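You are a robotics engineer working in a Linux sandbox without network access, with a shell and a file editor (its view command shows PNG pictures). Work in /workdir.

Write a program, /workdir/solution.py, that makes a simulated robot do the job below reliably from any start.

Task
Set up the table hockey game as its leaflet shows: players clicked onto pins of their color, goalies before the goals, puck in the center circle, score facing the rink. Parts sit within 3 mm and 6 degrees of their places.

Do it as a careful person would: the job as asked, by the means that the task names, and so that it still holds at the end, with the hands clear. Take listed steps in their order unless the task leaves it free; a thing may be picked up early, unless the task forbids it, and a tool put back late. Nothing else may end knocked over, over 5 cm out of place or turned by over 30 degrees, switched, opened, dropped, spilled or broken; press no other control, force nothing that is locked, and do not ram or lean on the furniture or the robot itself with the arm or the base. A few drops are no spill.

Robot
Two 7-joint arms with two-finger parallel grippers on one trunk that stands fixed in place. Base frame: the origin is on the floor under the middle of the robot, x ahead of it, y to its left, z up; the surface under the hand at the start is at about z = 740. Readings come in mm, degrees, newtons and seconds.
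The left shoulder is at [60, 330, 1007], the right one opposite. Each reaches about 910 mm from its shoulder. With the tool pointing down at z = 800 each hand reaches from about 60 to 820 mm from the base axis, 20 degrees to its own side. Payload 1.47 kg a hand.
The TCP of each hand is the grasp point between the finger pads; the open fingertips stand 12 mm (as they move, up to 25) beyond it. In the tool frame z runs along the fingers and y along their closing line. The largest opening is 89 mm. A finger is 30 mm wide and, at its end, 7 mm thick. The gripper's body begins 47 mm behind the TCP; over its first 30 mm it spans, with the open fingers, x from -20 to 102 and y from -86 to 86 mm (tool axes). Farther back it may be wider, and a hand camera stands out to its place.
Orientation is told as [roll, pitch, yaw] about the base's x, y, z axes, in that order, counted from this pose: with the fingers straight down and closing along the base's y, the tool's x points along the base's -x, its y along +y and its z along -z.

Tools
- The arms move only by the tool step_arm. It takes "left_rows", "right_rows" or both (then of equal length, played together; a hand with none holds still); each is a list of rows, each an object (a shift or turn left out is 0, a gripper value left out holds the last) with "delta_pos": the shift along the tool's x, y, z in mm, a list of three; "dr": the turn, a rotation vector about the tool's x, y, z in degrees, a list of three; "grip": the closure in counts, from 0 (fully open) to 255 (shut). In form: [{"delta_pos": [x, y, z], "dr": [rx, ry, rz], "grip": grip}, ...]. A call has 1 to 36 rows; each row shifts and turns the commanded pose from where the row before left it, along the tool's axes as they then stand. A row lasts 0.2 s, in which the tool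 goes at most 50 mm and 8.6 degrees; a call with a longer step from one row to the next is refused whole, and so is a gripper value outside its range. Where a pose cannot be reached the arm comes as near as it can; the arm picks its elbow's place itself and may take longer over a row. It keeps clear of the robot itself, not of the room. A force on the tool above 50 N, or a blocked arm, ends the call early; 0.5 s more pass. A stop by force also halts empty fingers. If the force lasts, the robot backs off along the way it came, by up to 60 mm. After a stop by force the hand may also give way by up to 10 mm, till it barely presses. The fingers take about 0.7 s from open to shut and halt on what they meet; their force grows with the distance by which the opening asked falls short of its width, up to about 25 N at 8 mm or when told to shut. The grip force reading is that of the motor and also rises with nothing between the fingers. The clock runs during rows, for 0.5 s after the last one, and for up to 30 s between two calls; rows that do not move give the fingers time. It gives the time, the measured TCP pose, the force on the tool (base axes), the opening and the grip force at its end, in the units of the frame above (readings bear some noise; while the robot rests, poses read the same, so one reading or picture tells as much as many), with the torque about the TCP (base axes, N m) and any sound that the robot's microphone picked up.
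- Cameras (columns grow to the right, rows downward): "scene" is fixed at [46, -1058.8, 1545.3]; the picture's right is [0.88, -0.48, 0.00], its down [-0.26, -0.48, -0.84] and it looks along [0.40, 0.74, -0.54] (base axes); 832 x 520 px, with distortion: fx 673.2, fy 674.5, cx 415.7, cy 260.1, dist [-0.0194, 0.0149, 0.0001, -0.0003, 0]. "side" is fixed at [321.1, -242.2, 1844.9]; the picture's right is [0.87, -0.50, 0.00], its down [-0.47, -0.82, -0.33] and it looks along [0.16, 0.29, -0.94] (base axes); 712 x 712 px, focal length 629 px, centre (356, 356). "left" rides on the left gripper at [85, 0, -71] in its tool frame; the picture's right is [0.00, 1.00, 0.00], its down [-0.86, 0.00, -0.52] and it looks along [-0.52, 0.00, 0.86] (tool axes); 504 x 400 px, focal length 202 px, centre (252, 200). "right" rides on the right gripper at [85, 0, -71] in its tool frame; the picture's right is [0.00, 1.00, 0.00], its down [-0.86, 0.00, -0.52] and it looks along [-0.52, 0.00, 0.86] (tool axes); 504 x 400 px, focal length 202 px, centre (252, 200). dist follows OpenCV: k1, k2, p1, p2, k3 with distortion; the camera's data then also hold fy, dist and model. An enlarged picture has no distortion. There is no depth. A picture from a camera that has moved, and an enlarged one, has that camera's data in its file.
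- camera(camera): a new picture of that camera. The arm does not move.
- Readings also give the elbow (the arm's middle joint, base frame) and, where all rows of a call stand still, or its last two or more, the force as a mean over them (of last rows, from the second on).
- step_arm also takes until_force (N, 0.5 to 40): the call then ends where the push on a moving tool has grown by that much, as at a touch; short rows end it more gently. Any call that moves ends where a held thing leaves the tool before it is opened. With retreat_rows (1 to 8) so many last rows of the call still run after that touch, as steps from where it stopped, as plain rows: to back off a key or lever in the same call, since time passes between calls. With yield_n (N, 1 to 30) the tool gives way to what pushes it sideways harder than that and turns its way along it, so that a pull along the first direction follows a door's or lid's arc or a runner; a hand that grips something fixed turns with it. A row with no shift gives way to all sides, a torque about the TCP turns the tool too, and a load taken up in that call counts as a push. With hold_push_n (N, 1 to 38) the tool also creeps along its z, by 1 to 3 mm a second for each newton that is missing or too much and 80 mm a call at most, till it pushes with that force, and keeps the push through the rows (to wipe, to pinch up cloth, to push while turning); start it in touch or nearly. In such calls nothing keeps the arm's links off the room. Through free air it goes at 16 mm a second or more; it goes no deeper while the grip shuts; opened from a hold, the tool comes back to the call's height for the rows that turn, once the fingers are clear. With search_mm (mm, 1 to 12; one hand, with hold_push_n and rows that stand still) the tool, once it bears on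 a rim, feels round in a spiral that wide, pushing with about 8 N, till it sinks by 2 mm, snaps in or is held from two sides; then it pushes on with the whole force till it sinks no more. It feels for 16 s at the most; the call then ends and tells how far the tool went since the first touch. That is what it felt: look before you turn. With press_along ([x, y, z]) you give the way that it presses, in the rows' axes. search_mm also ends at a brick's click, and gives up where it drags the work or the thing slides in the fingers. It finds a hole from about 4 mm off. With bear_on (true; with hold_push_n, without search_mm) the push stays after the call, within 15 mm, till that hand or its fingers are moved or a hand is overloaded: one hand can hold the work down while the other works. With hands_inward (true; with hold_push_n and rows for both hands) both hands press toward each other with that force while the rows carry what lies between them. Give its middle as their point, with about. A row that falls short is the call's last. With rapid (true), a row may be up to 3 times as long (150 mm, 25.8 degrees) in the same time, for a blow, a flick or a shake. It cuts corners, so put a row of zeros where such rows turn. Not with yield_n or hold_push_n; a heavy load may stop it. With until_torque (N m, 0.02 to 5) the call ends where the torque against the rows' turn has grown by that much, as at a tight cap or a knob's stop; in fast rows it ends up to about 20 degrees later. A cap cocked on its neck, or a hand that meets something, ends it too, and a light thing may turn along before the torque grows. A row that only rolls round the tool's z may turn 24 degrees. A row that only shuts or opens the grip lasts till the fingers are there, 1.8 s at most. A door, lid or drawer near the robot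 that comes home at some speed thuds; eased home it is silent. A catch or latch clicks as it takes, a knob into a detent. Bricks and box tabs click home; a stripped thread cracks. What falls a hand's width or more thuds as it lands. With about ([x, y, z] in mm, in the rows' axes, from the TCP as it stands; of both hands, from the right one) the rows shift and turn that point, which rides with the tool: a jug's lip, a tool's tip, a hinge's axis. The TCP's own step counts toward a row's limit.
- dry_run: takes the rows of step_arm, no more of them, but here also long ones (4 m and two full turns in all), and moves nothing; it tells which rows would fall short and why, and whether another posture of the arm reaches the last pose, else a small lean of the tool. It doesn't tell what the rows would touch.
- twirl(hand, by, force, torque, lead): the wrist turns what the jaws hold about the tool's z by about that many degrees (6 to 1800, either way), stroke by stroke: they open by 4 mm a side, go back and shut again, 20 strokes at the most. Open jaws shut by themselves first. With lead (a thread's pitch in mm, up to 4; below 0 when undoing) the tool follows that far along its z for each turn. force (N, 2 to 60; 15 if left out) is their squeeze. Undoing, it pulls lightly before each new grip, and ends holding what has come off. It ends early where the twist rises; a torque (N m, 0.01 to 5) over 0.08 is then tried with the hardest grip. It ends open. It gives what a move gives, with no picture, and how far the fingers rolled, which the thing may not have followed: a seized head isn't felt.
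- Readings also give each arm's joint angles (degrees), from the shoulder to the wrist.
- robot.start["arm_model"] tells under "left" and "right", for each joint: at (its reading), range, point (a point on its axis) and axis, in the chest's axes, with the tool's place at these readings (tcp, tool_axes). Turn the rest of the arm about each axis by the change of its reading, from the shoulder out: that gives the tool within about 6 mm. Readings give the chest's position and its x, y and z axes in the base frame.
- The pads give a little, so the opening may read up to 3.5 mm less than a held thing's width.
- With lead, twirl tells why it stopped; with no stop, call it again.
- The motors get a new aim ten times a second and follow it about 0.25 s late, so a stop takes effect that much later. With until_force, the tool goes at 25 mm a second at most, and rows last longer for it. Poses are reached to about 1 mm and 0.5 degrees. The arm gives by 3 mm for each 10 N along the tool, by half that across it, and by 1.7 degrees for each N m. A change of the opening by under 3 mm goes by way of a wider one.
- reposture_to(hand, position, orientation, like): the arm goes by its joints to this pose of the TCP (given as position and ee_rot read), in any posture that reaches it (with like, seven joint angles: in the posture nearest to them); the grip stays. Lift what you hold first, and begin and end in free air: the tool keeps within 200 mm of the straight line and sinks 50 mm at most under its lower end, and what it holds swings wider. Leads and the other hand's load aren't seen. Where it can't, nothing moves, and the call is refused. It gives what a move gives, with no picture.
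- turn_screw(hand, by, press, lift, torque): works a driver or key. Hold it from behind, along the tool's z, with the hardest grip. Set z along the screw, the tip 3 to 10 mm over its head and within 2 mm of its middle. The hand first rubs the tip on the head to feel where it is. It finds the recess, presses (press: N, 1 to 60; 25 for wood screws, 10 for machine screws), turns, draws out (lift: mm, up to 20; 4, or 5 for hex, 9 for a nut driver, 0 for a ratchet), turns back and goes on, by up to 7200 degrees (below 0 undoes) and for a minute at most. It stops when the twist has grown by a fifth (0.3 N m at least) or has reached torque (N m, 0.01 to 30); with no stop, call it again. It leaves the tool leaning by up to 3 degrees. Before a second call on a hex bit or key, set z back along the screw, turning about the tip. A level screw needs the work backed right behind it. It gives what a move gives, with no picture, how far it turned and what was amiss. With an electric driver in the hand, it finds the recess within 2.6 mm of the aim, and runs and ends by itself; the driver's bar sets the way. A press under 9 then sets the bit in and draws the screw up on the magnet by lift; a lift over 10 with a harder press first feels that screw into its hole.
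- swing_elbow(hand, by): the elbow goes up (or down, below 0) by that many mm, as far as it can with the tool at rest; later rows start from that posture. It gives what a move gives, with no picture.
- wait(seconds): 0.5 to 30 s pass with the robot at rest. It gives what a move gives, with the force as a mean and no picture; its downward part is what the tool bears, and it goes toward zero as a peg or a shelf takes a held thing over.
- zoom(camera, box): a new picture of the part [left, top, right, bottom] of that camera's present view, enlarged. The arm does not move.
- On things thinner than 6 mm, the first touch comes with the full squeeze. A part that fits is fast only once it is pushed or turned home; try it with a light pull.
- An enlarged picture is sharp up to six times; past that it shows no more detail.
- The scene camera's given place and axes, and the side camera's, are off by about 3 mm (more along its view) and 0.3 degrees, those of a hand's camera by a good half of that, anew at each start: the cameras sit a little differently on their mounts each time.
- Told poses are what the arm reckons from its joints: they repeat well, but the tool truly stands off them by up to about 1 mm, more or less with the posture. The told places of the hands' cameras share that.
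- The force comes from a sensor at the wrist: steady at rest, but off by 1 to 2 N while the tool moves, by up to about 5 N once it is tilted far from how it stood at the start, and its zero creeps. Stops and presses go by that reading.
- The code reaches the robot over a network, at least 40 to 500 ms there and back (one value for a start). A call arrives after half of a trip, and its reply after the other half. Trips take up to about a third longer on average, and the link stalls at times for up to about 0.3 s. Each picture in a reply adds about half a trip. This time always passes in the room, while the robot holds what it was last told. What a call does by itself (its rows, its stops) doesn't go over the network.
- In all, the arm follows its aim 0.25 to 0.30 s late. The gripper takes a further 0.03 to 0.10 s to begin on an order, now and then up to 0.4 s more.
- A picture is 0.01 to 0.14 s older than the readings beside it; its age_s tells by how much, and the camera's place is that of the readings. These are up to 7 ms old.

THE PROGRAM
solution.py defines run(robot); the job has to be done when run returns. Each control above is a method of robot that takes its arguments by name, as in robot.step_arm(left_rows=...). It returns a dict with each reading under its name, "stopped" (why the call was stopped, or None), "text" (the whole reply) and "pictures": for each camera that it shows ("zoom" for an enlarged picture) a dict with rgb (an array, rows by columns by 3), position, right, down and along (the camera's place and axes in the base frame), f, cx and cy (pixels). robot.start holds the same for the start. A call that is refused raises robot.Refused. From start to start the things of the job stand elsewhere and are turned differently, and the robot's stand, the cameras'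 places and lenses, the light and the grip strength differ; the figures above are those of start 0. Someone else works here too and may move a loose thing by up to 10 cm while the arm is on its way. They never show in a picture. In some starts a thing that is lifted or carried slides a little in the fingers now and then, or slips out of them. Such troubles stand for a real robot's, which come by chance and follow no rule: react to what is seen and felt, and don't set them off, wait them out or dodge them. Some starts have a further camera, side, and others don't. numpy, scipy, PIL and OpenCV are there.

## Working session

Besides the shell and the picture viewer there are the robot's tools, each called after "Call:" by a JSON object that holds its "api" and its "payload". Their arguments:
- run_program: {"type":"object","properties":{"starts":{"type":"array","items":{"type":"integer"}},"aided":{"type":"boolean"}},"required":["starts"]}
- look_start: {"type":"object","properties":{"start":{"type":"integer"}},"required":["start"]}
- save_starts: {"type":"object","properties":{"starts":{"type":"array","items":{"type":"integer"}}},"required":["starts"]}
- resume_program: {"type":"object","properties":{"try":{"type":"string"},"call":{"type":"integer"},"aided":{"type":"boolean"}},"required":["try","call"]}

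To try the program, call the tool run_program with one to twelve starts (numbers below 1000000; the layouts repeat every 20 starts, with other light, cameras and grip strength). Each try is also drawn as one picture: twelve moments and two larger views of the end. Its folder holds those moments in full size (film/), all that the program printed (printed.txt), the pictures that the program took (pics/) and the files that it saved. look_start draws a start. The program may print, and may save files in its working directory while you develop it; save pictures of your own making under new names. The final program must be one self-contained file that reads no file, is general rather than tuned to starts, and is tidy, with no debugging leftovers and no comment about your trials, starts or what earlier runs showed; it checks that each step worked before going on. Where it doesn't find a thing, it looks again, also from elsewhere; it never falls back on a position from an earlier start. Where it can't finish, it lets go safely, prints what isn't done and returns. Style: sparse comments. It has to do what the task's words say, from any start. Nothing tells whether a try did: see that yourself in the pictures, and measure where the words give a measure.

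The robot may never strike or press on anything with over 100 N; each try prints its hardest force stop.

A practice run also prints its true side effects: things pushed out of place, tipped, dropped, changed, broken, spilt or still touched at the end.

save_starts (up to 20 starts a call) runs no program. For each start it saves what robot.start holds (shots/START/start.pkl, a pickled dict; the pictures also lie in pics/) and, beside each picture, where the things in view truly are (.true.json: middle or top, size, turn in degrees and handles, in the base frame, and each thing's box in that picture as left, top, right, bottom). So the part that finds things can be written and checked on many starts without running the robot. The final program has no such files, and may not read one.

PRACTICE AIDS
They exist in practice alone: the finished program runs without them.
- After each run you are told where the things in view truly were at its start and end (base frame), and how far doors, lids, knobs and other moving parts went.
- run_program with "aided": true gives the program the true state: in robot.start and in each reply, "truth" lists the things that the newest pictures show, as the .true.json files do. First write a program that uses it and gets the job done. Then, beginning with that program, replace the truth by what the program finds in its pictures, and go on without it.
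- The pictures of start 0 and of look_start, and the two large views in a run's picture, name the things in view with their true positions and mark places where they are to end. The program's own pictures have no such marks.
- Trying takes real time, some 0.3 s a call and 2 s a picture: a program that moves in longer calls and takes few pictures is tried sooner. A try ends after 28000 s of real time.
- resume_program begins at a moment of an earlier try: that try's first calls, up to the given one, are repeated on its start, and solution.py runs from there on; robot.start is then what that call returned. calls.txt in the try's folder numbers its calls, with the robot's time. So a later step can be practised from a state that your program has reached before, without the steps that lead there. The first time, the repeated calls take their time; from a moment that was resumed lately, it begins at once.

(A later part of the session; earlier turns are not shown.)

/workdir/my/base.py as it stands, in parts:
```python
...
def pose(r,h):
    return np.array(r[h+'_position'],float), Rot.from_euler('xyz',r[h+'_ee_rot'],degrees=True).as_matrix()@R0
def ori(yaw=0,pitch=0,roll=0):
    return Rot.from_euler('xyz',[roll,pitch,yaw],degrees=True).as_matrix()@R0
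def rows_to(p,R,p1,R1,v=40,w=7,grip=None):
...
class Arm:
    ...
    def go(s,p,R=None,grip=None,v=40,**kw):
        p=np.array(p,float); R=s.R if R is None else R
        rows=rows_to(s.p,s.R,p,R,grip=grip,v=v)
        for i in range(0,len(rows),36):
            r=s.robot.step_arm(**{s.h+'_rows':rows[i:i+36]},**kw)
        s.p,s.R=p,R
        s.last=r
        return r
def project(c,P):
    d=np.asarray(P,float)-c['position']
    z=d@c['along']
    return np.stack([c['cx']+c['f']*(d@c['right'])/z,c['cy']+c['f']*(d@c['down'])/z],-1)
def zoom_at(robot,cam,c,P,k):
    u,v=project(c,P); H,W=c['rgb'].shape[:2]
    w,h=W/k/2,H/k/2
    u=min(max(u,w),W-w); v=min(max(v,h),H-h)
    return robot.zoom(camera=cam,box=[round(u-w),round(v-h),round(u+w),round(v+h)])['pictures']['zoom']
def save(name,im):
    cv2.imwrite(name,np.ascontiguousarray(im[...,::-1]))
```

View /workdir/runs/004_start0/leaf.png

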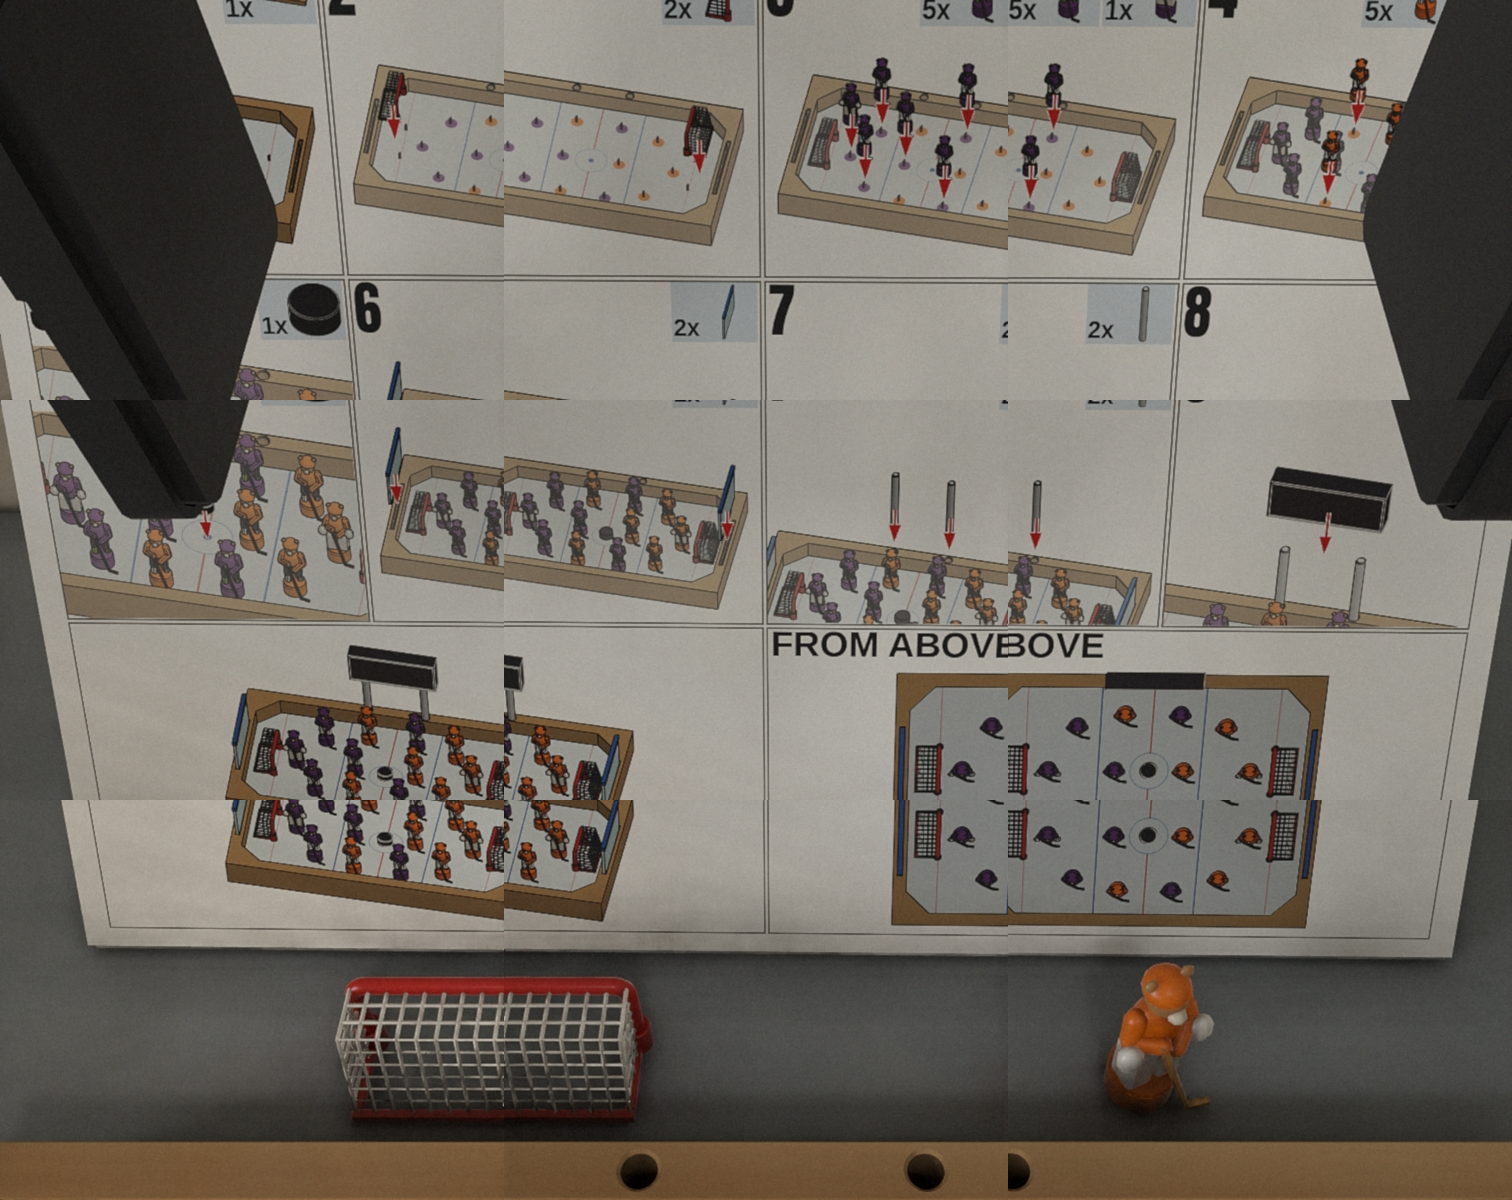

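```bash
cd /workdir && cat >> my/base.py <<'E'
CAMP=np.array([85,0,-71.]); CAMA=np.array([-0.5163,0,0.8564])
def view_pose(P,yaw,pitch,dist,off=0):
    R=ori(yaw,pitch)
    a=np.radians(31.08-off)
    d=np.array([-np.sin(a),0,np.cos(a)])
    return np.array(P,float)-R@(CAMP+d*dist),R
def cam_of(robot,h):
    return robot.camera(camera=h)['pictures'][h]
E
cat my/base.py > solution.py; cat >> solution.py <<'E'
import pickle
def run(robot):
    R=Arm(robot,'right'); L=Arm(robot,'left')
    out={}
    def shot(name,A,P,yaw,pitch,dist,k,off=15):
        p,Rm=view_pose(P,yaw,pitch,dist,off)
        r=A.go(p,Rm)
        print(name,p.round(),r[A.h+'_position'],r[A.h+'_ee_rot'],r[A.h+'_joint angles'],r['stopped'])
        c=cam_of(robot,A.h)
        z=zoom_at(robot,A.h,c,P,k)
        out[name]=(c,z)
        return z['rgb'][::-1,::-1]
    ims=[]
    ims.append(shot('leafA',R,[790,-45,790],0,-10,230,6))
    ims.append(shot('leafB',R,[790,90,790],0,-10,230,6))
    ims.append(shot('rink',R,[560,30,750],0,15,330,1.5))
    ims.append(shot('rinkR',R,[560,-130,750],0,0,220,3))
    ims.append(shot('score',R,[557,-328,763],90,-10,230,3))
    ims.append(shot('posts',R,[723,-350,790],0,0,250,3))
    ims.append(shot('goal',R,[790,-249,759],0,0,230,5))
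    ims.append(shot('screens',L,[734,397,778],0,0,240,3))
    ims.append(shot('screens2',L,[734,397,778],70,0,240,3))
    save('a.png',np.vstack([np.hstack([cv2.resize(i,(504,400)) for i in ims[j:j+3]]) for j in range(0,9,3)]))
    pickle.dump(out,open('out.pkl','wb'))
E
```

```text
(no output)
```

Call:
{"api": "run_program", "payload": {"starts": [0], "aided": true}}

```text
start 0: the program ran to its end; ended at 26 s after 27 calls; force stops 0; side effects: none; picture: runs/005_start0/film.png
truly, at the start (base frame, mm): toy goal middle [736.0, 111.0, 759.0], turned 0.0 degrees; end screen middle [759.0, 397.0, 778.0], turned -91.0 degrees; scoreboard post middle [716.0, -378.0, 795.0], turned -105.0 degrees; toy goal middle [790.0, -249.0, 759.0], turned -77.0 degrees; end screen middle [709.0, 398.0, 778.0], turned -91.0 degrees; scoreboard post middle [730.0, -324.0, 795.0], turned -105.0 degrees; toy scoreboard middle [557.0, -328.0, 763.0], turned 1.0 degrees; toy puck middle [506.0, 320.0, 745.0], turned 175.0 degrees; purple toy goalie middle [444.0, 345.0, 772.0], turned 48.0 degrees; purple toy skater middle [388.0, 254.0, 772.0], turned -99.0 degrees; purple toy skater middle [462.0, 413.0, 772.0], turned 41.0 degrees; purple toy skater middle [521.0, 434.0, 772.0], turned -60.0 degrees; purple toy skater middle [382.0, 203.0, 772.0], turned -98.0 degrees; purple toy skater middle [657.0, 347.0, 772.0], turned -170.0 degrees; orange toy goalie middle [731.0, -60.0, 772.0], turned -65.0 degrees; orange toy skater middle [391.0, -98.0, 772.0], turned -116.0 degrees
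truly, at the end (base frame, mm): toy goal middle [736.0, 111.0, 759.0], turned 0.0 degrees; end screen middle [759.0, 397.0, 778.0], turned -91.0 degrees; scoreboard post middle [716.0, -378.0, 795.0], turned -105.0 degrees; toy goal middle [790.0, -249.0, 759.0], turned -77.0 degrees; end screen middle [709.0, 398.0, 778.0], turned -91.0 degrees; scoreboard post middle [730.0, -324.0, 795.0], turned -105.0 degrees; toy scoreboard middle [557.0, -328.0, 763.0], turned 1.0 degrees; toy puck middle [506.0, 320.0, 745.0], turned 175.0 degrees; purple toy goalie middle [444.0, 345.0, 772.0], turned 48.0 degrees; purple toy skater middle [388.0, 254.0, 772.0], turned -99.0 degrees; purple toy skater middle [462.0, 413.0, 772.0], turned 41.0 degrees; purple toy skater middle [521.0, 434.0, 772.0], turned -60.0 degrees; purple toy skater middle [382.0, 203.0, 772.0], turned -98.0 degrees; purple toy skater middle [657.0, 347.0, 772.0], turned -170.0 degrees; orange toy goalie middle [731.0, -60.0, 772.0], turned -65.0 degrees; orange toy skater middle [391.0, -98.0, 772.0], turned -116.0 degrees
leafA [785. -45. 941.] [736.7, -47.3, 948.4] [0.0, -8.5, 0.1] [23.4, 63.6, 2.1, 24.0, -5.4, 84.7, -155.8] None
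leafB [785.  90. 941.] [736.1, -44.3, 948.9] [0.0, -8.7, 0.0] [23.5, 62.9, 2.2, 25.2, -5.5, 84.0, -155.5] None
rink [618.  30. 989.] [569.8, -104.9, 1001.4] [0.0, 16.0, -0.1] [19.6, 31.3, 2.5, 67.0, 4.7, 96.7, -158.1] None
rinkR [ 584. -130.  890.] [534.2, -265.0, 902.6] [0.1, 1.6, 0.1] [9.9, 7.0, -2.3, 119.3, 0.7, 55.3, -172.9] None
score [ 557. -333.  914.] [522.3, -360.9, 914.3] [3.2, -3.9, 42.1] [-67.3, 104.8, 121.9, 116.4, -86.6, 120.8, -175.5] None
posts [ 739. -350.  959.] [636.9, -504.4, 950.6] [-6.3, 3.2, -47.7] [-53.1, 82.3, 112.9, 68.1, -91.1, 121.1, -116.2] None
goal [ 811. -249.  909.] [718.4, -493.7, 904.9] [-6.2, 3.2, -47.5] [-24.1, 78.8, 104.3, 22.8, -101.0, 112.6, -134.6] None
screens [753. 397. 938.] [752.5, 396.3, 937.4] [-0.1, 0.0, 0.0] [159.0, -66.1, -118.8, 32.4, -53.6, 96.0, -172.7] None
screens2 [740. 414. 938.] [740.9, 413.8, 937.5] [0.0, -0.1, 69.9] [152.1, -61.8, -120.4, 43.4, -49.6, 92.1, -101.6] None
```

View /workdir/runs/005_start0/a.png

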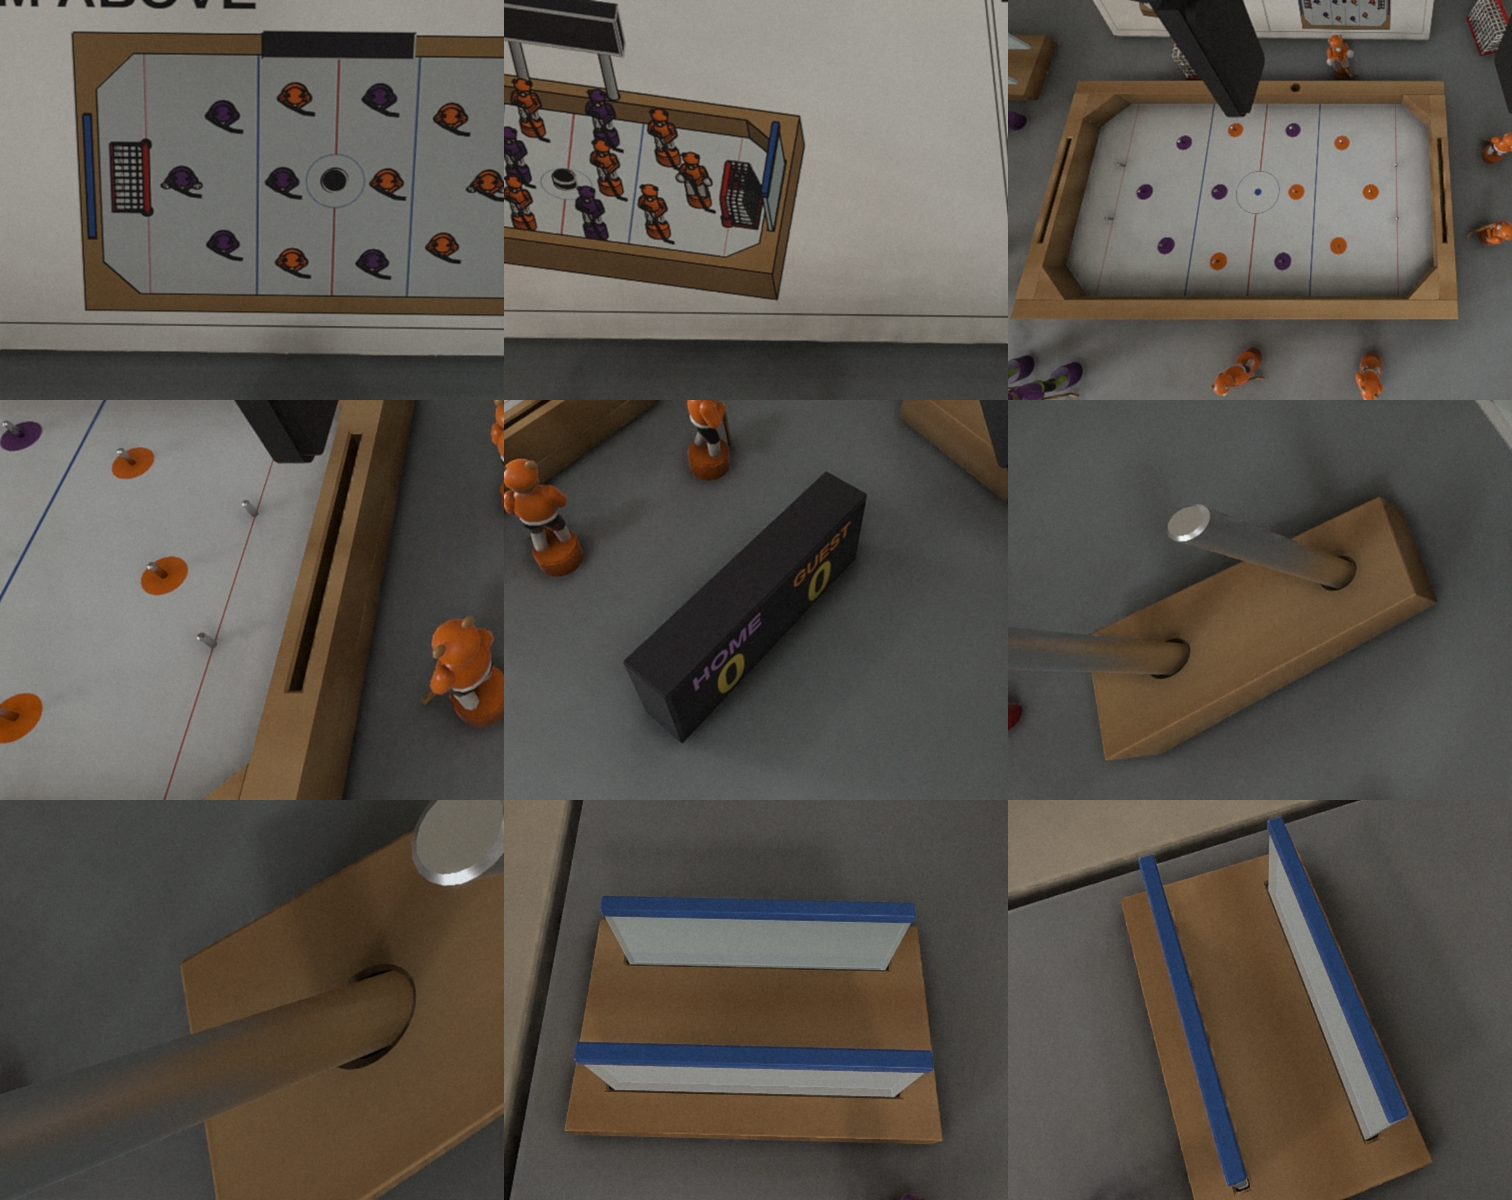

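```bash
cd /workdir && python3 - <<'E'
import json,glob
for s in range(20):
    seen={}
    for f in glob.glob(f'shots/{s}/pics/*.true.json'):
        for t in json.load(open(f))['things']:
            seen[(t['name'],tuple(t['centre']))]=t
    print(s,len(seen),' '.join(f"{k[0].replace('toy ','').replace('purple ','p').replace('orange ','o').replace('scoreboard post','post').replace('end ','')[:7]}({k[1][0]:.0f},{k[1][1]:.0f})" for k in sorted(seen)), {t['foot_top_z'][0] for t in seen.values()})
E
```

```text
0 16 screen(709,398) screen(759,397) ogoalie(731,-60) oskater(391,-98) pgoalie(444,345) pskater(382,203) pskater(388,254) pskater(462,413) pskater(521,434) pskater(657,347) post(716,-378) post(730,-324) goal(736,111) goal(790,-249) puck(506,320) scorebo(557,-328) {745.0, 740.0}
1 16 screen(558,237) screen(608,241) ogoalie(364,-406) oskater(455,-388) pgoalie(298,31) pskater(324,133) pskater(340,264) pskater(389,216) pskater(440,274) pskater(690,186) post(646,-468) post(677,-422) goal(320,-517) goal(454,161) puck(491,256) scorebo(558,-437) {745.0, 740.0}
2 16 screen(501,372) screen(551,372) ogoalie(317,-270) oskater(655,-227) pgoalie(243,44) pskater(246,298) pskater(251,239) pskater(298,424) pskater(499,485) pskater(646,321) post(492,-222) post(495,-278) goal(233,-194) goal(342,322) puck(439,479) scorebo(567,-302) {745.0, 740.0}
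3 16 screen(606,200) screen(655,195) ogoalie(708,-358) oskater(497,-375) pgoalie(627,303) pskater(337,276) pskater(348,9) pskater(351,79) pskater(444,279) pskater(815,276) post(655,-483) post(655,-427) goal(517,208) goal(554,-519) puck(803,190) scorebo(805,-379) {745.0, 740.0}
4 16 screen(523,145) screen(573,145) ogoalie(346,-502) oskater(560,-611) pgoalie(427,208) pskater(292,130) pskater(372,186) pskater(400,83) pskater(628,184) pskater(793,157) post(579,-514) post(587,-459) goal(683,110) goal(739,-443) puck(341,90) scorebo(689,-550) {745.0, 740.0}
5 16 screen(577,353) screen(625,366) ogoalie(610,-408) oskater(435,-236) pgoalie(584,183) pskater(225,200) pskater(240,55) pskater(240,429) pskater(241,349) pskater(379,420) post(555,-333) post(555,-277) goal(310,310) goal(493,-345) puck(480,279) scorebo(395,-413) {745.0, 740.0}
6 16 screen(583,297) screen(633,297) ogoalie(373,-289) oskater(335,-393) pgoalie(430,224) pskater(348,109) pskater(386,357) pskater(438,354) pskater(489,261) pskater(759,206) post(663,-347) post(674,-402) goal(504,-379) goal(529,418) puck(716,287) scorebo(596,-356) {745.0, 740.0}
7 16 screen(629,193) screen(677,206) ogoalie(653,-504) oskater(733,-197) pgoalie(478,261) pskater(406,53) pskater(454,206) pskater(473,141) pskater(530,196) pskater(536,136) post(771,-479) post(799,-431) goal(494,-394) goal(763,241) puck(425,268) scorebo(591,-420) {745.0, 740.0}
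8 16 screen(679,189) screen(729,183) ogoalie(417,-589) oskater(439,-438) pgoalie(582,266) pskater(371,255) pskater(399,90) pskater(429,225) pskater(436,173) pskater(471,80) post(718,-435) post(719,-491) goal(598,157) goal(824,-470) puck(515,233) scorebo(653,-515) {745.0, 740.0}
9 16 screen(505,365) screen(555,365) ogoalie(335,-333) oskater(426,-391) pgoalie(237,82) pskater(229,441) pskater(288,405) pskater(310,340) pskater(360,415) pskater(696,319) post(555,-333) post(555,-277) goal(402,361) goal(660,-209) puck(351,281) scorebo(495,-330) {745.0, 740.0}
10 16 screen(724,191) screen(774,194) ogoalie(527,-530) oskater(500,-463) pgoalie(440,-84) pskater(434,43) pskater(460,249) pskater(549,160) pskater(566,220) pskater(618,244) post(801,-390) post(804,-334) goal(593,302) goal(636,-385) puck(426,321) scorebo(685,-433) {745.0, 740.0}
11 16 screen(671,298) screen(715,274) ogoalie(511,-406) oskater(400,-131) pgoalie(399,91) pskater(369,230) pskater(388,349) pskater(406,-33) pskater(459,176) pskater(483,261) post(697,-408) post(705,-464) goal(548,320) goal(579,-369) puck(466,330) scorebo(640,-405) {745.0, 740.0}
12 16 screen(616,346) screen(664,331) ogoalie(483,-458) oskater(349,-89) pgoalie(333,-17) pskater(337,231) pskater(338,113) pskater(360,62) pskater(496,247) pskater(509,410) post(656,-351) post(664,-406) goal(391,329) goal(548,-392) puck(453,356) scorebo(761,-337) {745.0, 740.0}
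13 16 screen(553,154) screen(603,155) ogoalie(521,-485) oskater(260,-532) pgoalie(298,-116) pskater(292,-32) pskater(353,185) pskater(356,95) pskater(434,148) pskater(700,151) post(610,-492) post(620,-547) goal(467,85) goal(476,-574) puck(326,257) scorebo(737,-460) {745.0, 740.0}
14 16 screen(594,253) screen(644,256) ogoalie(351,-196) oskater(456,-508) pgoalie(502,280) pskater(326,-19) pskater(341,328) pskater(365,178) pskater(412,258) pskater(739,296) post(683,-405) post(684,-349) goal(458,-338) goal(490,195) puck(301,111) scorebo(632,-385) {745.0, 740.0}
15 16 screen(571,215) screen(621,213) ogoalie(317,-505) oskater(336,-407) pgoalie(297,301) pskater(283,-42) pskater(322,197) pskater(449,243) pskater(466,154) pskater(682,93) post(610,-489) post(615,-433) goal(533,-545) goal(722,222) puck(773,124) scorebo(723,-478) {745.0, 740.0}
16 16 screen(516,205) screen(565,197) ogoalie(619,-548) oskater(267,-159) pgoalie(294,56) pskater(286,233) pskater(296,-32) pskater(344,132) pskater(421,174) pskater(573,314) post(648,-363) post(673,-413) goal(434,270) goal(477,-403) puck(253,122) scorebo(558,-443) {745.0, 740.0}
17 16 screen(581,300) screen(631,300) ogoalie(742,-372) oskater(308,-218) pgoalie(287,161) pskater(328,246) pskater(390,242) pskater(428,372) pskater(435,295) pskater(518,308) post(593,-369) post(595,-313) goal(329,375) goal(720,-300) puck(719,296) scorebo(500,-409) {745.0, 740.0}
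18 16 screen(618,268) screen(667,258) ogoalie(668,-451) oskater(648,-352) pgoalie(338,300) pskater(275,318) pskater(283,381) pskater(337,236) pskater(436,333) pskater(534,389) post(569,-367) post(573,-423) goal(286,0) goal(637,-182) puck(439,177) scorebo(315,-462) {745.0, 740.0}
19 16 screen(556,140) screen(603,158) ogoalie(516,-438) oskater(422,-491) pgoalie(301,-116) pskater(282,164) pskater(302,35) pskater(360,232) pskater(390,142) pskater(419,84) post(654,-521) post(667,-467) goal(483,-578) goal(730,155) puck(486,82) scorebo(576,-520) {745.0, 740.0}
```

```bash
cd /workdir && cat > my/kin.py <<'E'
import numpy as np, pickle
from scipy.spatial.transform import Rotation as Rot
def fk(m,q):
    R=np.eye(3); t=np.zeros(3); pts=[];axs=[]
    for i in range(7):
        a=np.array(m['axis'][i]); a=a/np.linalg.norm(a); p=np.array(m['point'][i])
        pts.append(R@p+t); axs.append(R@a)
        Ri=Rot.from_rotvec(a*np.radians(q[i]-m['at'][i])).as_matrix()
        t=R@(p-Ri@p)+t; R=R@Ri
    return R@np.array(m['tcp'])+t, R@np.array(m['tool_axes']).T, np.array(pts), np.array(axs)
if __name__=='__main__':
    np.set_printoptions(precision=2,suppress=True)
    for s in (0,1,7):
        d=pickle.load(open(f'shots/{s}/start.pkl','rb'))
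        for h in ('left','right'):
            m=d['arm_model'][h]
            p,R,pts,axs=fk(m,np.zeros(7))
            print(s,h,p,R.round(2).tolist()); print(np.hstack([pts,axs]))
    d=pickle.load(open(f'shots/0/start.pkl','rb'))
    print(fk(d['arm_model']['right'],[23.4, 63.6, 2.1, 24.0, -5.4, 84.7, -155.8])[0]+[0,0,1007])
    print(fk(d['arm_model']['left'],[159.0, -66.1, -118.8, 32.4, -53.6, 96.0, -172.7])[0]+[0,0,1007])
E
python3 my/kin.py
cat my/base.py > solution.py; cat >> solution.py <<'E'
import time
def run(robot):
    def show(r,h='right'): print(r['t'],r[h+'_position'],r[h+'_ee_rot'],r[h+'_joint angles'],r[h+'_elbow'],r['stopped'],time.time()-t0)
    t0=time.time()
    R=Arm(robot,'right'); L=Arm(robot,'left')
    r=R.go([450,-250,950],ori(-60)); show(r)
    for i in range(3): show(robot.step_arm(right_rows=[{}]))
    for i in range(4): show(robot.step_arm(right_rows=[{'delta_pos':[0.3,0,0]}]))
    for i in range(2): show(robot.step_arm(right_rows=[{'delta_pos':[-0.6,0,0]}]))
    show(robot.wait(seconds=1))
    for yaw in (-120,-180,-240,-300,-240,-120,-20):
        show(R.go([450,-250,950],ori(yaw)))
    for p in ([700,-250,900],[600,50,900],[300,50,900],[300,-550,900],[450,-250,950]):
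        show(R.go(p,ori(-90)))
    r=robot.dry_run(right_rows=rows_to(R.p,R.R,np.array([850,-250,900]),ori(-90)))
    print({k:v for k,v in r.items() if k!='truth'})
    r=robot.dry_run(right_rows=rows_to(R.p,R.R,np.array([650,-250,900]),ori(-90)))
    print({k:v for k,v in r.items() if k!='truth'})
    for yaw in (60,120,180,240,300,240,120):
        show(L.go([450,250,950],ori(yaw)),'left')
    for p in ([700,250,900],[600,-50,900],[300,-50,900],[300,550,900],[450,250,950]):
        show(L.go(p,ori(90)),'left')
    for g in (0,50,100,150,200,230,255):
        r=robot.step_arm(left_rows=[{'grip':g}]); print(g,r['t'],r['left_grip_width'],r['left_finger_force'],time.time()-t0)
        robot.zoom(camera='left',box=[126,200,378,400]); print(time.time()-t0)
    print(r['text']); print([k for k in r])
E
```

```text
0 left [-41.   329.98 882.3 ] [[-1.0, -0.0, 0.0], [0.0, -1.0, -0.0], [0.0, -0.0, 1.0]]
[[ 60.   330.     0.     0.     0.    -1.  ]
 [ 60.   330.     0.     0.     1.     0.  ]
 [ 60.02 329.96 293.01  -0.     0.    -1.  ]
 [112.55 329.95 293.    -0.     1.     0.  ]
 [ 35.08 329.98 635.54  -0.     0.    -1.  ]
 [ 35.08 329.98 635.54   0.     1.     0.  ]
 [-40.93 329.98 732.5   -0.     0.    -1.  ]]
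0 right [ -40.98 -330.02  882.35] [[-1.0, 0.0, 0.0], [-0.0, -1.0, -0.0], [0.0, -0.0, 1.0]]
[[  60.   -330.      0.      0.      0.      1.  ]
 [  60.   -330.      0.     -0.      1.      0.  ]
 [  60.06 -329.97  292.97    0.     -0.      1.  ]
 [ 112.49 -330.    293.     -0.      1.     -0.  ]
 [  35.02 -329.98  635.55    0.     -0.      1.  ]
 [  35.02 -329.98  635.55   -0.      1.      0.  ]
 [ -41.   -330.01  732.55    0.     -0.      1.  ]]
1 left [-40.78 329.94 882.28] [[-1.0, 0.0, 0.0], [-0.0, -1.0, -0.0], [0.0, -0.0, 1.0]]
[[ 60.   330.     0.     0.     0.    -1.  ]
 [ 60.   330.     0.     0.     1.     0.  ]
 [ 60.05 329.98 293.04  -0.     0.    -1.  ]
 [112.59 329.99 293.     0.     1.     0.  ]
 [ 35.14 329.96 635.45  -0.     0.    -1.  ]
 [ 35.14 329.96 635.45  -0.     1.     0.  ]
 [-40.83 329.93 732.48  -0.     0.    -1.  ]]
1 right [ -41.06 -330.1   882.38] [[-1.0, 0.0, 0.0], [-0.0, -1.0, -0.0], [0.0, -0.0, 1.0]]
[[  60.   -330.      0.      0.      0.      1.  ]
 [  60.   -330.      0.      0.      1.      0.  ]
 [  60.05 -330.01  292.99    0.      0.      1.  ]
 [ 112.51 -330.1   292.99   -0.      1.      0.  ]
 [  34.97 -330.05  635.53    0.     -0.      1.  ]
 [  34.97 -330.05  635.53   -0.      1.      0.  ]
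 [ -41.02 -330.08  732.58    0.     -0.      1.  ]]
7 left [-41.01 330.04 882.27] [[-1.0, 0.0, 0.0], [-0.0, -1.0, 0.0], [0.0, 0.0, 1.0]]
[[ 60.   330.     0.     0.     0.    -1.  ]
 [ 60.   330.     0.     0.     1.     0.  ]
 [ 59.96 329.97 292.99  -0.    -0.    -1.  ]
 [112.49 329.93 292.95   0.     1.    -0.  ]
 [ 34.97 329.98 635.48  -0.    -0.    -1.  ]
 [ 34.97 329.98 635.48   0.     1.    -0.  ]
 [-41.   330.04 732.47  -0.    -0.    -1.  ]]
7 right [ -40.94 -329.94  882.28] [[-1.0, 0.0, 0.0], [-0.0, -1.0, 0.0], [0.0, 0.0, 1.0]]
[[  60.   -330.      0.      0.      0.      1.  ]
 [  60.   -330.      0.      0.      1.      0.  ]
 [  59.98 -330.    293.05    0.     -0.      1.  ]
 [ 112.52 -329.95  292.98   -0.      1.     -0.  ]
 [  35.1  -329.99  635.51    0.      0.      1.  ]
 [  35.1  -329.99  635.51   -0.      1.     -0.  ]
 [ -40.92 -329.95  732.48    0.      0.      1.  ]]
[736.46 -46.59 948.16]
[752.74 396.83 937.93]
```

Call:
{"api": "run_program", "payload": {"starts": [0], "aided": true}}

```text
start 0: the program ran to its end; ended at 89 s after 51 calls; force stops 0; side effects: none; picture: runs/006_start0/film.png
truly, at the start (base frame, mm): toy goal middle [736.0, 111.0, 759.0], turned 0.0 degrees; end screen middle [759.0, 397.0, 778.0], turned -91.0 degrees; scoreboard post middle [716.0, -378.0, 795.0], turned -105.0 degrees; toy goal middle [790.0, -249.0, 759.0], turned -77.0 degrees; end screen middle [709.0, 398.0, 778.0], turned -91.0 degrees; scoreboard post middle [730.0, -324.0, 795.0], turned -105.0 degrees; toy scoreboard middle [557.0, -328.0, 763.0], turned 1.0 degrees; toy puck middle [506.0, 320.0, 745.0], turned 175.0 degrees; purple toy goalie middle [444.0, 345.0, 772.0], turned 48.0 degrees; purple toy skater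 middle [388.0, 254.0, 772.0], turned -99.0 degrees; purple toy skater middle [462.0, 413.0, 772.0], turned 41.0 degrees; purple toy skater middle [521.0, 434.0, 772.0], turned -60.0 degrees; purple toy skater middle [382.0, 203.0, 772.0], turned -98.0 degrees; purple toy skater middle [657.0, 347.0, 772.0], turned -170.0 degrees; orange toy goalie middle [731.0, -60.0, 772.0], turned -65.0 degrees; orange toy skater middle [391.0, -98.0, 772.0], turned -116.0 degrees
truly, at the end (base frame, mm): toy goal middle [736.0, 111.0, 759.0], turned 0.0 degrees; end screen middle [759.0, 397.0, 778.0], turned -91.0 degrees; scoreboard post middle [716.0, -378.0, 795.0], turned -105.0 degrees; toy goal middle [790.0, -249.0, 759.0], turned -77.0 degrees; end screen middle [709.0, 398.0, 778.0], turned -91.0 degrees; scoreboard post middle [730.0, -324.0, 795.0], turned -105.0 degrees; toy scoreboard middle [557.0, -328.0, 763.0], turned 1.0 degrees; toy puck middle [506.0, 320.0, 745.0], turned 175.0 degrees; purple toy goalie middle [444.0, 345.0, 772.0], turned 48.0 degrees; purple toy skater middle [388.0, 254.0, 772.0], turned -99.0 degrees; purple toy skater middle [462.0, 413.0, 772.0], turned 41.0 degrees; purple toy skater middle [521.0, 434.0, 772.0], turned -60.0 degrees; purple toy skater middle [382.0, 203.0, 772.0], turned -98.0 degrees; purple toy skater middle [657.0, 347.0, 772.0], turned -170.0 degrees; orange toy goalie middle [731.0, -60.0, 772.0], turned -65.0 degrees; orange toy skater middle [391.0, -98.0, 772.0], turned -116.0 degrees
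504
66.2 [450.3, 249.9, 949.5] [-0.2, 0.0, 119.9] [63.8, -19.4, -48.4, 132.8, -16.5, 61.3, -34.9] [66.9, 405.0, 1294.9] None 58.064465045928955
68.3 [700.7, 249.2, 900.1] [0.1, 0.2, 89.8] [33.1, 45.4, -41.1, 72.2, 29.5, 72.9, -98.1] [277.1, 230.0, 1183.9] None 60.83976197242737
70.6 [599.8, -50.2, 900.3] [-0.1, 0.1, 90.0] [57.3, 47.6, -37.5, 66.6, 27.9, 74.2, -68.2] [219.2, 142.2, 1174.0] None 62.94021987915039
72.9 [298.5, -49.5, 900.4] [-0.1, 0.1, 90.0] [102.4, 0.7, -44.7, 128.0, 0.6, 51.3, -32.7] [86.9, 282.0, 1300.0] None 65.0304446220398
76.8 [300.2, 550.8, 900.8] [0.1, 0.3, 89.8] [39.2, -73.8, -65.5, 145.0, -60.6, 90.1, -82.5] [-123.0, 540.9, 1110.1] None 69.49150896072388
79.3 [450.4, 250.1, 950.6] [0.2, -0.2, 90.1] [91.8, -41.2, -67.7, 130.0, -39.6, 73.4, -45.9] [114.0, 506.0, 1241.0] None 71.69501781463623
0 80.2 88.7 0.0 73.53516840934753
75.95737409591675
50 81.5 72.1 0.1 76.90079045295715
78.0613660812378
100 82.9 54.1 0.1 79.01786065101624
79.92308187484741
150 84.3 36.7 0.1 80.93307638168335
82.00823855400085
200 85.6 18.9 0.0 83.87805008888245
84.89132714271545
230 87.0 8.0 0.0 85.80874156951904
86.8291757106781
255 88.3 0.0 20.0 87.80296325683594
88.5306327342987
t: 88.3
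left_position: [449.9, 249.8, 951.0]
left_ee_rot: [0.1, -0.1, 90.0]
left_contact_force: [-0.2, 0.3, 0.2]
left_mean force: [-0.09, 0.35, 0.15]
left_ft_torque: [-0.04, -0.01, 0.0]
left_grip_width: 0.0
left_finger_force: 20.0
left_joint angles: [91.6, -41.4, -67.4, 130.2, -39.6, 73.2, -45.9]
left_elbow: [113.9, 507.0, 1240.1]
right_position: [450.2, -250.2, 950.6]
right_ee_rot: [0.0, 0.0, -90.0]
right_contact_force: [0.1, -0.1, 0.0]
right_mean force: [0.08, -0.06, 0.01]
right_ft_torque: [0.01, 0.02, -0.01]
right_grip_width: 88.7
right_finger_force: 0.1
right_joint angles: [49.4, -15.5, -35.5, 132.8, -10.3, 60.4, -70.0]
right_elbow: [58.8, -377.9, 1301.2]
left joints allow a turn about the tool's z of: [150.0, -250.0]
chest position: [-0.1, -0.1, 1007.1]
chest axes: [[1.0, 0.0, 0.0], [0.0, 1.0, 0.0], [0.0, 0.0, 1.0]]
['stopped', 'text', 't', 'left_position', 'left_ee_rot', 'left_contact_force', 'left_mean force', 'left_ft_torque', 'left_grip_width', 'left_finger_force', 'left_joint angles', 'left_elbow', 'right_position', 'right_ee_rot', 'right_contact_force', 'right_mean force', 'right_ft_torque', 'right_grip_width', 'right_finger_force', 'right_joint angles', 'right_elbow', "left joints allow a turn about the tool's z of", 'chest position', 'chest axes', 'truth', 'pictures']
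```

```bash
cd /workdir && cat runs/006_start0/printed.txt
```

```text
2.5 [449.6, -250.5, 950.1] [0.1, 0.3, -59.8] [15.5, -12.7, -3.8, 133.2, -0.7, 59.4, -108.2] [48.0, -337.1, 1304.0] None 2.05889892578125
3.4 [449.5, -250.3, 949.9] [0.1, 0.2, -60.2] [15.4, -12.6, -3.8, 133.2, -0.7, 59.4, -107.6] [48.0, -337.1, 1304.0] None 2.7596933841705322
4.2 [449.5, -250.3, 950.0] [0.1, 0.2, -60.2] [15.4, -12.6, -3.8, 133.2, -0.7, 59.4, -107.7] [48.0, -337.1, 1304.0] None 3.513245105743408
5.2 [449.5, -250.3, 950.0] [0.1, 0.2, -60.2] [15.4, -12.6, -3.8, 133.2, -0.7, 59.4, -107.7] [48.0, -337.1, 1304.0] None 4.227270603179932
6.0 [449.5, -250.3, 950.0] [0.1, 0.2, -60.2] [15.4, -12.6, -3.8, 133.2, -0.7, 59.4, -107.7] [48.0, -337.1, 1304.0] None 5.61507248878479
6.9 [450.0, -249.1, 950.1] [0.1, 0.2, -60.2] [15.5, -12.5, -3.7, 133.1, -0.7, 59.4, -107.6] [49.0, -337.0, 1304.1] None 6.1785173416137695
7.8 [450.0, -249.2, 950.2] [0.1, 0.2, -60.2] [15.5, -12.5, -3.7, 133.1, -0.7, 59.4, -107.6] [49.0, -337.0, 1304.1] None 6.7753400802612305
8.7 [450.0, -249.2, 950.2] [0.1, 0.2, -60.2] [15.5, -12.5, -3.7, 133.1, -0.7, 59.4, -107.6] [49.0, -337.0, 1304.1] None 7.440579891204834
9.6 [450.0, -249.2, 950.2] [0.1, 0.2, -60.2] [15.5, -12.5, -3.7, 133.1, -0.7, 59.4, -107.6] [49.0, -337.0, 1304.1] None 8.163384914398193
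10.5 [450.5, -251.0, 950.1] [0.1, 0.2, -60.2] [15.4, -12.5, -3.8, 133.1, -0.7, 59.4, -107.8] [49.0, -337.0, 1304.1] None 8.895101308822632
12.2 [450.5, -250.9, 950.1] [0.1, 0.2, -60.2] [15.4, -12.5, -3.8, 133.1, -0.7, 59.4, -107.7] [49.0, -337.0, 1304.1] None 10.79012417793274
14.7 [450.0, -249.9, 950.1] [0.0, 0.2, -120.0] [9.6, -12.6, 1.8, 133.2, 0.6, 59.2, -49.0] [47.0, -330.1, 1304.0] None 12.722819566726685
17.2 [449.9, -250.0, 950.3] [0.0, 0.1, 180.0] [3.7, -12.7, 7.5, 133.2, 1.9, 59.3, 10.0] [45.9, -323.9, 1304.1] None 14.507615804672241
19.7 [449.8, -250.3, 950.3] [-0.1, 0.1, 119.7] [-2.4, -13.0, 13.2, 133.2, 3.4, 59.4, 69.1] [44.0, -317.2, 1303.9] None 17.35273504257202
22.2 [450.2, -250.1, 950.3] [-0.1, 0.0, 59.7] [-8.8, -13.3, 19.2, 133.1, 5.0, 59.5, 127.8] [44.0, -309.9, 1303.9] None 19.415483713150024
24.8 [449.9, -249.8, 950.3] [0.0, 0.0, 120.0] [-2.2, -12.9, 13.1, 133.1, 3.3, 59.5, 68.8] [45.0, -318.0, 1304.0] None 21.11985468864441
29.1 [449.7, -249.7, 950.4] [0.0, 0.0, -119.9] [9.9, -12.6, 1.6, 133.1, 0.4, 59.4, -48.8] [46.9, -331.0, 1304.2] None 24.689690828323364
32.8 [449.9, -249.8, 950.2] [0.1, 0.0, -19.8] [19.9, -12.6, -7.9, 133.1, -1.9, 59.4, -147.0] [50.1, -341.1, 1304.0] None 27.10572838783264
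35.5 [700.2, -250.5, 900.2] [-0.2, 0.0, -90.0] [15.2, 39.1, -12.1, 73.4, 8.2, 68.6, -87.3] [279.8, -281.9, 1202.0] None 29.48173475265503
37.8 [600.5, 49.8, 900.3] [0.0, -0.2, -90.1] [39.7, 42.6, -7.4, 67.0, 5.1, 70.8, -57.3] [246.0, -184.2, 1187.7] None 31.59010624885559
40.1 [299.4, 49.7, 900.6] [0.1, 0.0, -90.1] [58.6, 0.7, -0.8, 127.7, -0.1, 51.5, -32.1] [89.9, -283.2, 1298.9] None 34.413920402526855
44.0 [299.2, -550.0, 899.8] [-0.1, 0.1, -90.0] [19.5, -44.0, -57.7, 148.7, -40.3, 65.2, -99.5] [-98.1, -432.8, 1236.9] None 37.821751832962036
46.5 [450.9, -250.0, 950.7] [-0.1, -0.1, -90.1] [49.5, -15.2, -35.5, 132.5, -10.2, 60.5, -69.9] [60.0, -376.9, 1300.8] None 40.58908700942993
{'stopped': None, 'text': 'right hand would fall short: row 9, 10, 11 (row 9: the arm is stretched; short by 16.0 mm and 0.0 degrees; no clear posture reaches the last pose from here)', 'right hand would fall short': 'row 9, 10, 11 (row 9: the arm is stretched; short by 16.0 mm and 0.0 degrees; no clear posture reaches the last pose from here)', 'pictures': {}}
{'stopped': None, 'text': 'every row is in reach', 'every row is in reach': '', 'pictures': {}}
49.4 [449.8, 250.0, 950.3] [0.0, -0.1, 60.0] [75.8, -25.3, -58.2, 132.1, -24.0, 63.9, -88.7] [79.2, 438.0, 1283.8] None 43.325927734375
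51.9 [450.1, 250.0, 950.1] [0.0, -0.2, 120.0] [63.6, -19.0, -48.2, 132.5, -16.2, 61.5, -35.0] [67.1, 403.3, 1295.1] None 45.945934772491455
54.4 [450.0, 250.1, 950.2] [0.1, -0.2, -180.0] [53.5, -16.2, -39.3, 132.7, -11.5, 60.6, 21.1] [61.0, 384.0, 1300.0] None 47.635169506073
56.9 [450.3, 250.0, 950.3] [0.0, 0.0, -120.0] [45.4, -14.7, -31.9, 132.8, -8.8, 60.1, 78.9] [58.0, 372.0, 1301.9] None 49.82513785362244
59.4 [450.6, 249.7, 949.9] [0.0, -0.1, -60.1] [39.1, -13.9, -26.0, 133.0, -6.9, 59.7, 137.2] [54.9, 363.0, 1303.0] None 52.59804821014404
61.9 [450.1, 249.4, 949.7] [-0.1, -0.1, -120.1] [44.1, -14.5, -30.5, 132.9, -8.4, 60.0, 78.5] [57.1, 370.0, 1302.0] None 54.61814308166504
66.2 [450.3, 249.9, 949.5] [-0.2, 0.0, 119.9] [63.8, -19.4, -48.4, 132.8, -16.5, 61.3, -34.9] [66.9, 405.0, 1294.9] None 58.064465045928955
68.3 [700.7, 249.2, 900.1] [0.1, 0.2, 89.8] [33.1, 45.4, -41.1, 72.2, 29.5, 72.9, -98.1] [277.1, 230.0, 1183.9] None 60.83976197242737
70.6 [599.8, -50.2, 900.3] [-0.1, 0.1, 90.0] [57.3, 47.6, -37.5, 66.6, 27.9, 74.2, -68.2] [219.2, 142.2, 1174.0] None 62.94021987915039
72.9 [298.5, -49.5, 900.4] [-0.1, 0.1, 90.0] [102.4, 0.7, -44.7, 128.0, 0.6, 51.3, -32.7] [86.9, 282.0, 1300.0] None 65.0304446220398
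76.8 [300.2, 550.8, 900.8] [0.1, 0.3, 89.8] [39.2, -73.8, -65.5, 145.0, -60.6, 90.1, -82.5] [-123.0, 540.9, 1110.1] None 69.49150896072388
79.3 [450.4, 250.1, 950.6] [0.2, -0.2, 90.1] [91.8, -41.2, -67.7, 130.0, -39.6, 73.4, -45.9] [114.0, 506.0, 1241.0] None 71.69501781463623
0 80.2 88.7 0.0 73.53516840934753
75.95737409591675
50 81.5 72.1 0.1 76.90079045295715
78.0613660812378
100 82.9 54.1 0.1 79.01786065101624
79.92308187484741
150 84.3 36.7 0.1 80.93307638168335
82.00823855400085
200 85.6 18.9 0.0 83.87805008888245
84.89132714271545
230 87.0 8.0 0.0 85.80874156951904
86.8291757106781
255 88.3 0.0 20.0 87.80296325683594
88.5306327342987
t: 88.3
left_position: [449.9, 249.8, 951.0]
left_ee_rot: [0.1, -0.1, 90.0]
left_contact_force: [-0.2, 0.3, 0.2]
left_mean force: [-0.09, 0.35, 0.15]
left_ft_torque: [-0.04, -0.01, 0.0]
left_grip_width: 0.0
left_finger_force: 20.0
left_joint angles: [91.6, -41.4, -67.4, 130.2, -39.6, 73.2, -45.9]
left_elbow: [113.9, 507.0, 1240.1]
right_position: [450.2, -250.2, 950.6]
right_ee_rot: [0.0, 0.0, -90.0]
right_contact_force: [0.1, -0.1, 0.0]
right_mean force: [0.08, -0.06, 0.01]
right_ft_torque: [0.01, 0.02, -0.01]
right_grip_width: 88.7
right_finger_force: 0.1
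right_joint angles: [49.4, -15.5, -35.5, 132.8, -10.3, 60.4, -70.0]
right_elbow: [58.8, -377.9, 1301.2]
left joints allow a turn about the tool's z of: [150.0, -250.0]
chest position: [-0.1, -0.1, 1007.1]
chest axes: [[1.0, 0.0, 0.0], [0.0, 1.0, 0.0], [0.0, 0.0, 1.0]]
['stopped', 'text', 't', 'left_position', 'left_ee_rot', 'left_contact_force', 'left_mean force', 'left_ft_torque', 'left_grip_width', 'left_finger_force', 'left_joint angles', 'left_elbow', 'right_position', 'right_ee_rot', 'right_contact_force', 'right_mean force', 'right_ft_torque', 'right_grip_width', 'right_finger_force', 'right_joint angles', 'right_elbow', "left joints allow a turn about the tool's z of", 'chest position', 'chest axes', 'truth', 'pictures']
```

```bash
cd /workdir && python3 - <<'E'
s=open('my/base.py').read()
s=s.replace("""        s.p,s.R=p,R
        s.last=r
""","""        s.p,s.R=p,R
        s.last=r
        pm,Rm=pose(r,s.h)
        if r['stopped'] or np.linalg.norm(pm-p)>4:
            print('SHORT',s.h,p.round(1),pm,r['stopped']); s.p,s.R=pm,Rm
""")
open('my/base.py','w').write(s)
E
cat my/base.py > solution.py; cat >> solution.py <<'E'
import pickle
def run(robot):
    R=Arm(robot,'right'); L=Arm(robot,'left')
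    out={}
    def shot(name,A,P,yaw,pitch,dist,k,off=15,more=()):
        p,Rm=view_pose(P,yaw,pitch,dist,off)
        r=A.go(p,Rm)
        print(name,p.round(),r[A.h+'_position'],r[A.h+'_ee_rot'],r[A.h+'_joint angles'],r['stopped'])
        c=cam_of(robot,A.h)
        z=zoom_at(robot,A.h,c,P,k)
        out[name]=(c,z)
        for i,(Q,kk) in enumerate(more):
            out[name+'_%d'%i]=(c,zoom_at(robot,A.h,c,Q,kk))
        return z['rgb'][::-1,::-1]
    L.go([400,450,1050],ori(30))
    ims=[]
    R.go([400,-200,1000],ori(-20))
    P=[391,-98,772]
    for yaw in (-10,-55,-100,-145,-190,-235,-280,-305):
        ims.append(shot('sk%d'%yaw,R,P,yaw,-15,175,5,off=-12))
    R.go([450,-150,1000],ori(-200))
    ims.append(shot('sktop',R,P,-180,12,170,6,off=19))
    save('a.png',np.vstack([np.hstack([cv2.resize(i,(504,400)) for i in ims[j:j+3]]) for j in range(0,9,3)]))
    R.go([450,-250,1000],ori(-180))
    ims=[]
    P=[444,345,772]
    for yaw in (20,65,110,155,200,245,290,335):
        ims.append(shot('go%d'%yaw,L,P,yaw,-15,175,5,off=-12))
    L.go([450,300,1000],ori(220))
    ims.append(shot('gotop',L,P,180,12,170,6,off=19))
    save('b.png',np.vstack([np.hstack([cv2.resize(i,(504,400)) for i in ims[j:j+3]]) for j in range(0,9,3)]))
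    pickle.dump(out,open('out.pkl','wb'))
E
```

```text
(no output)
```

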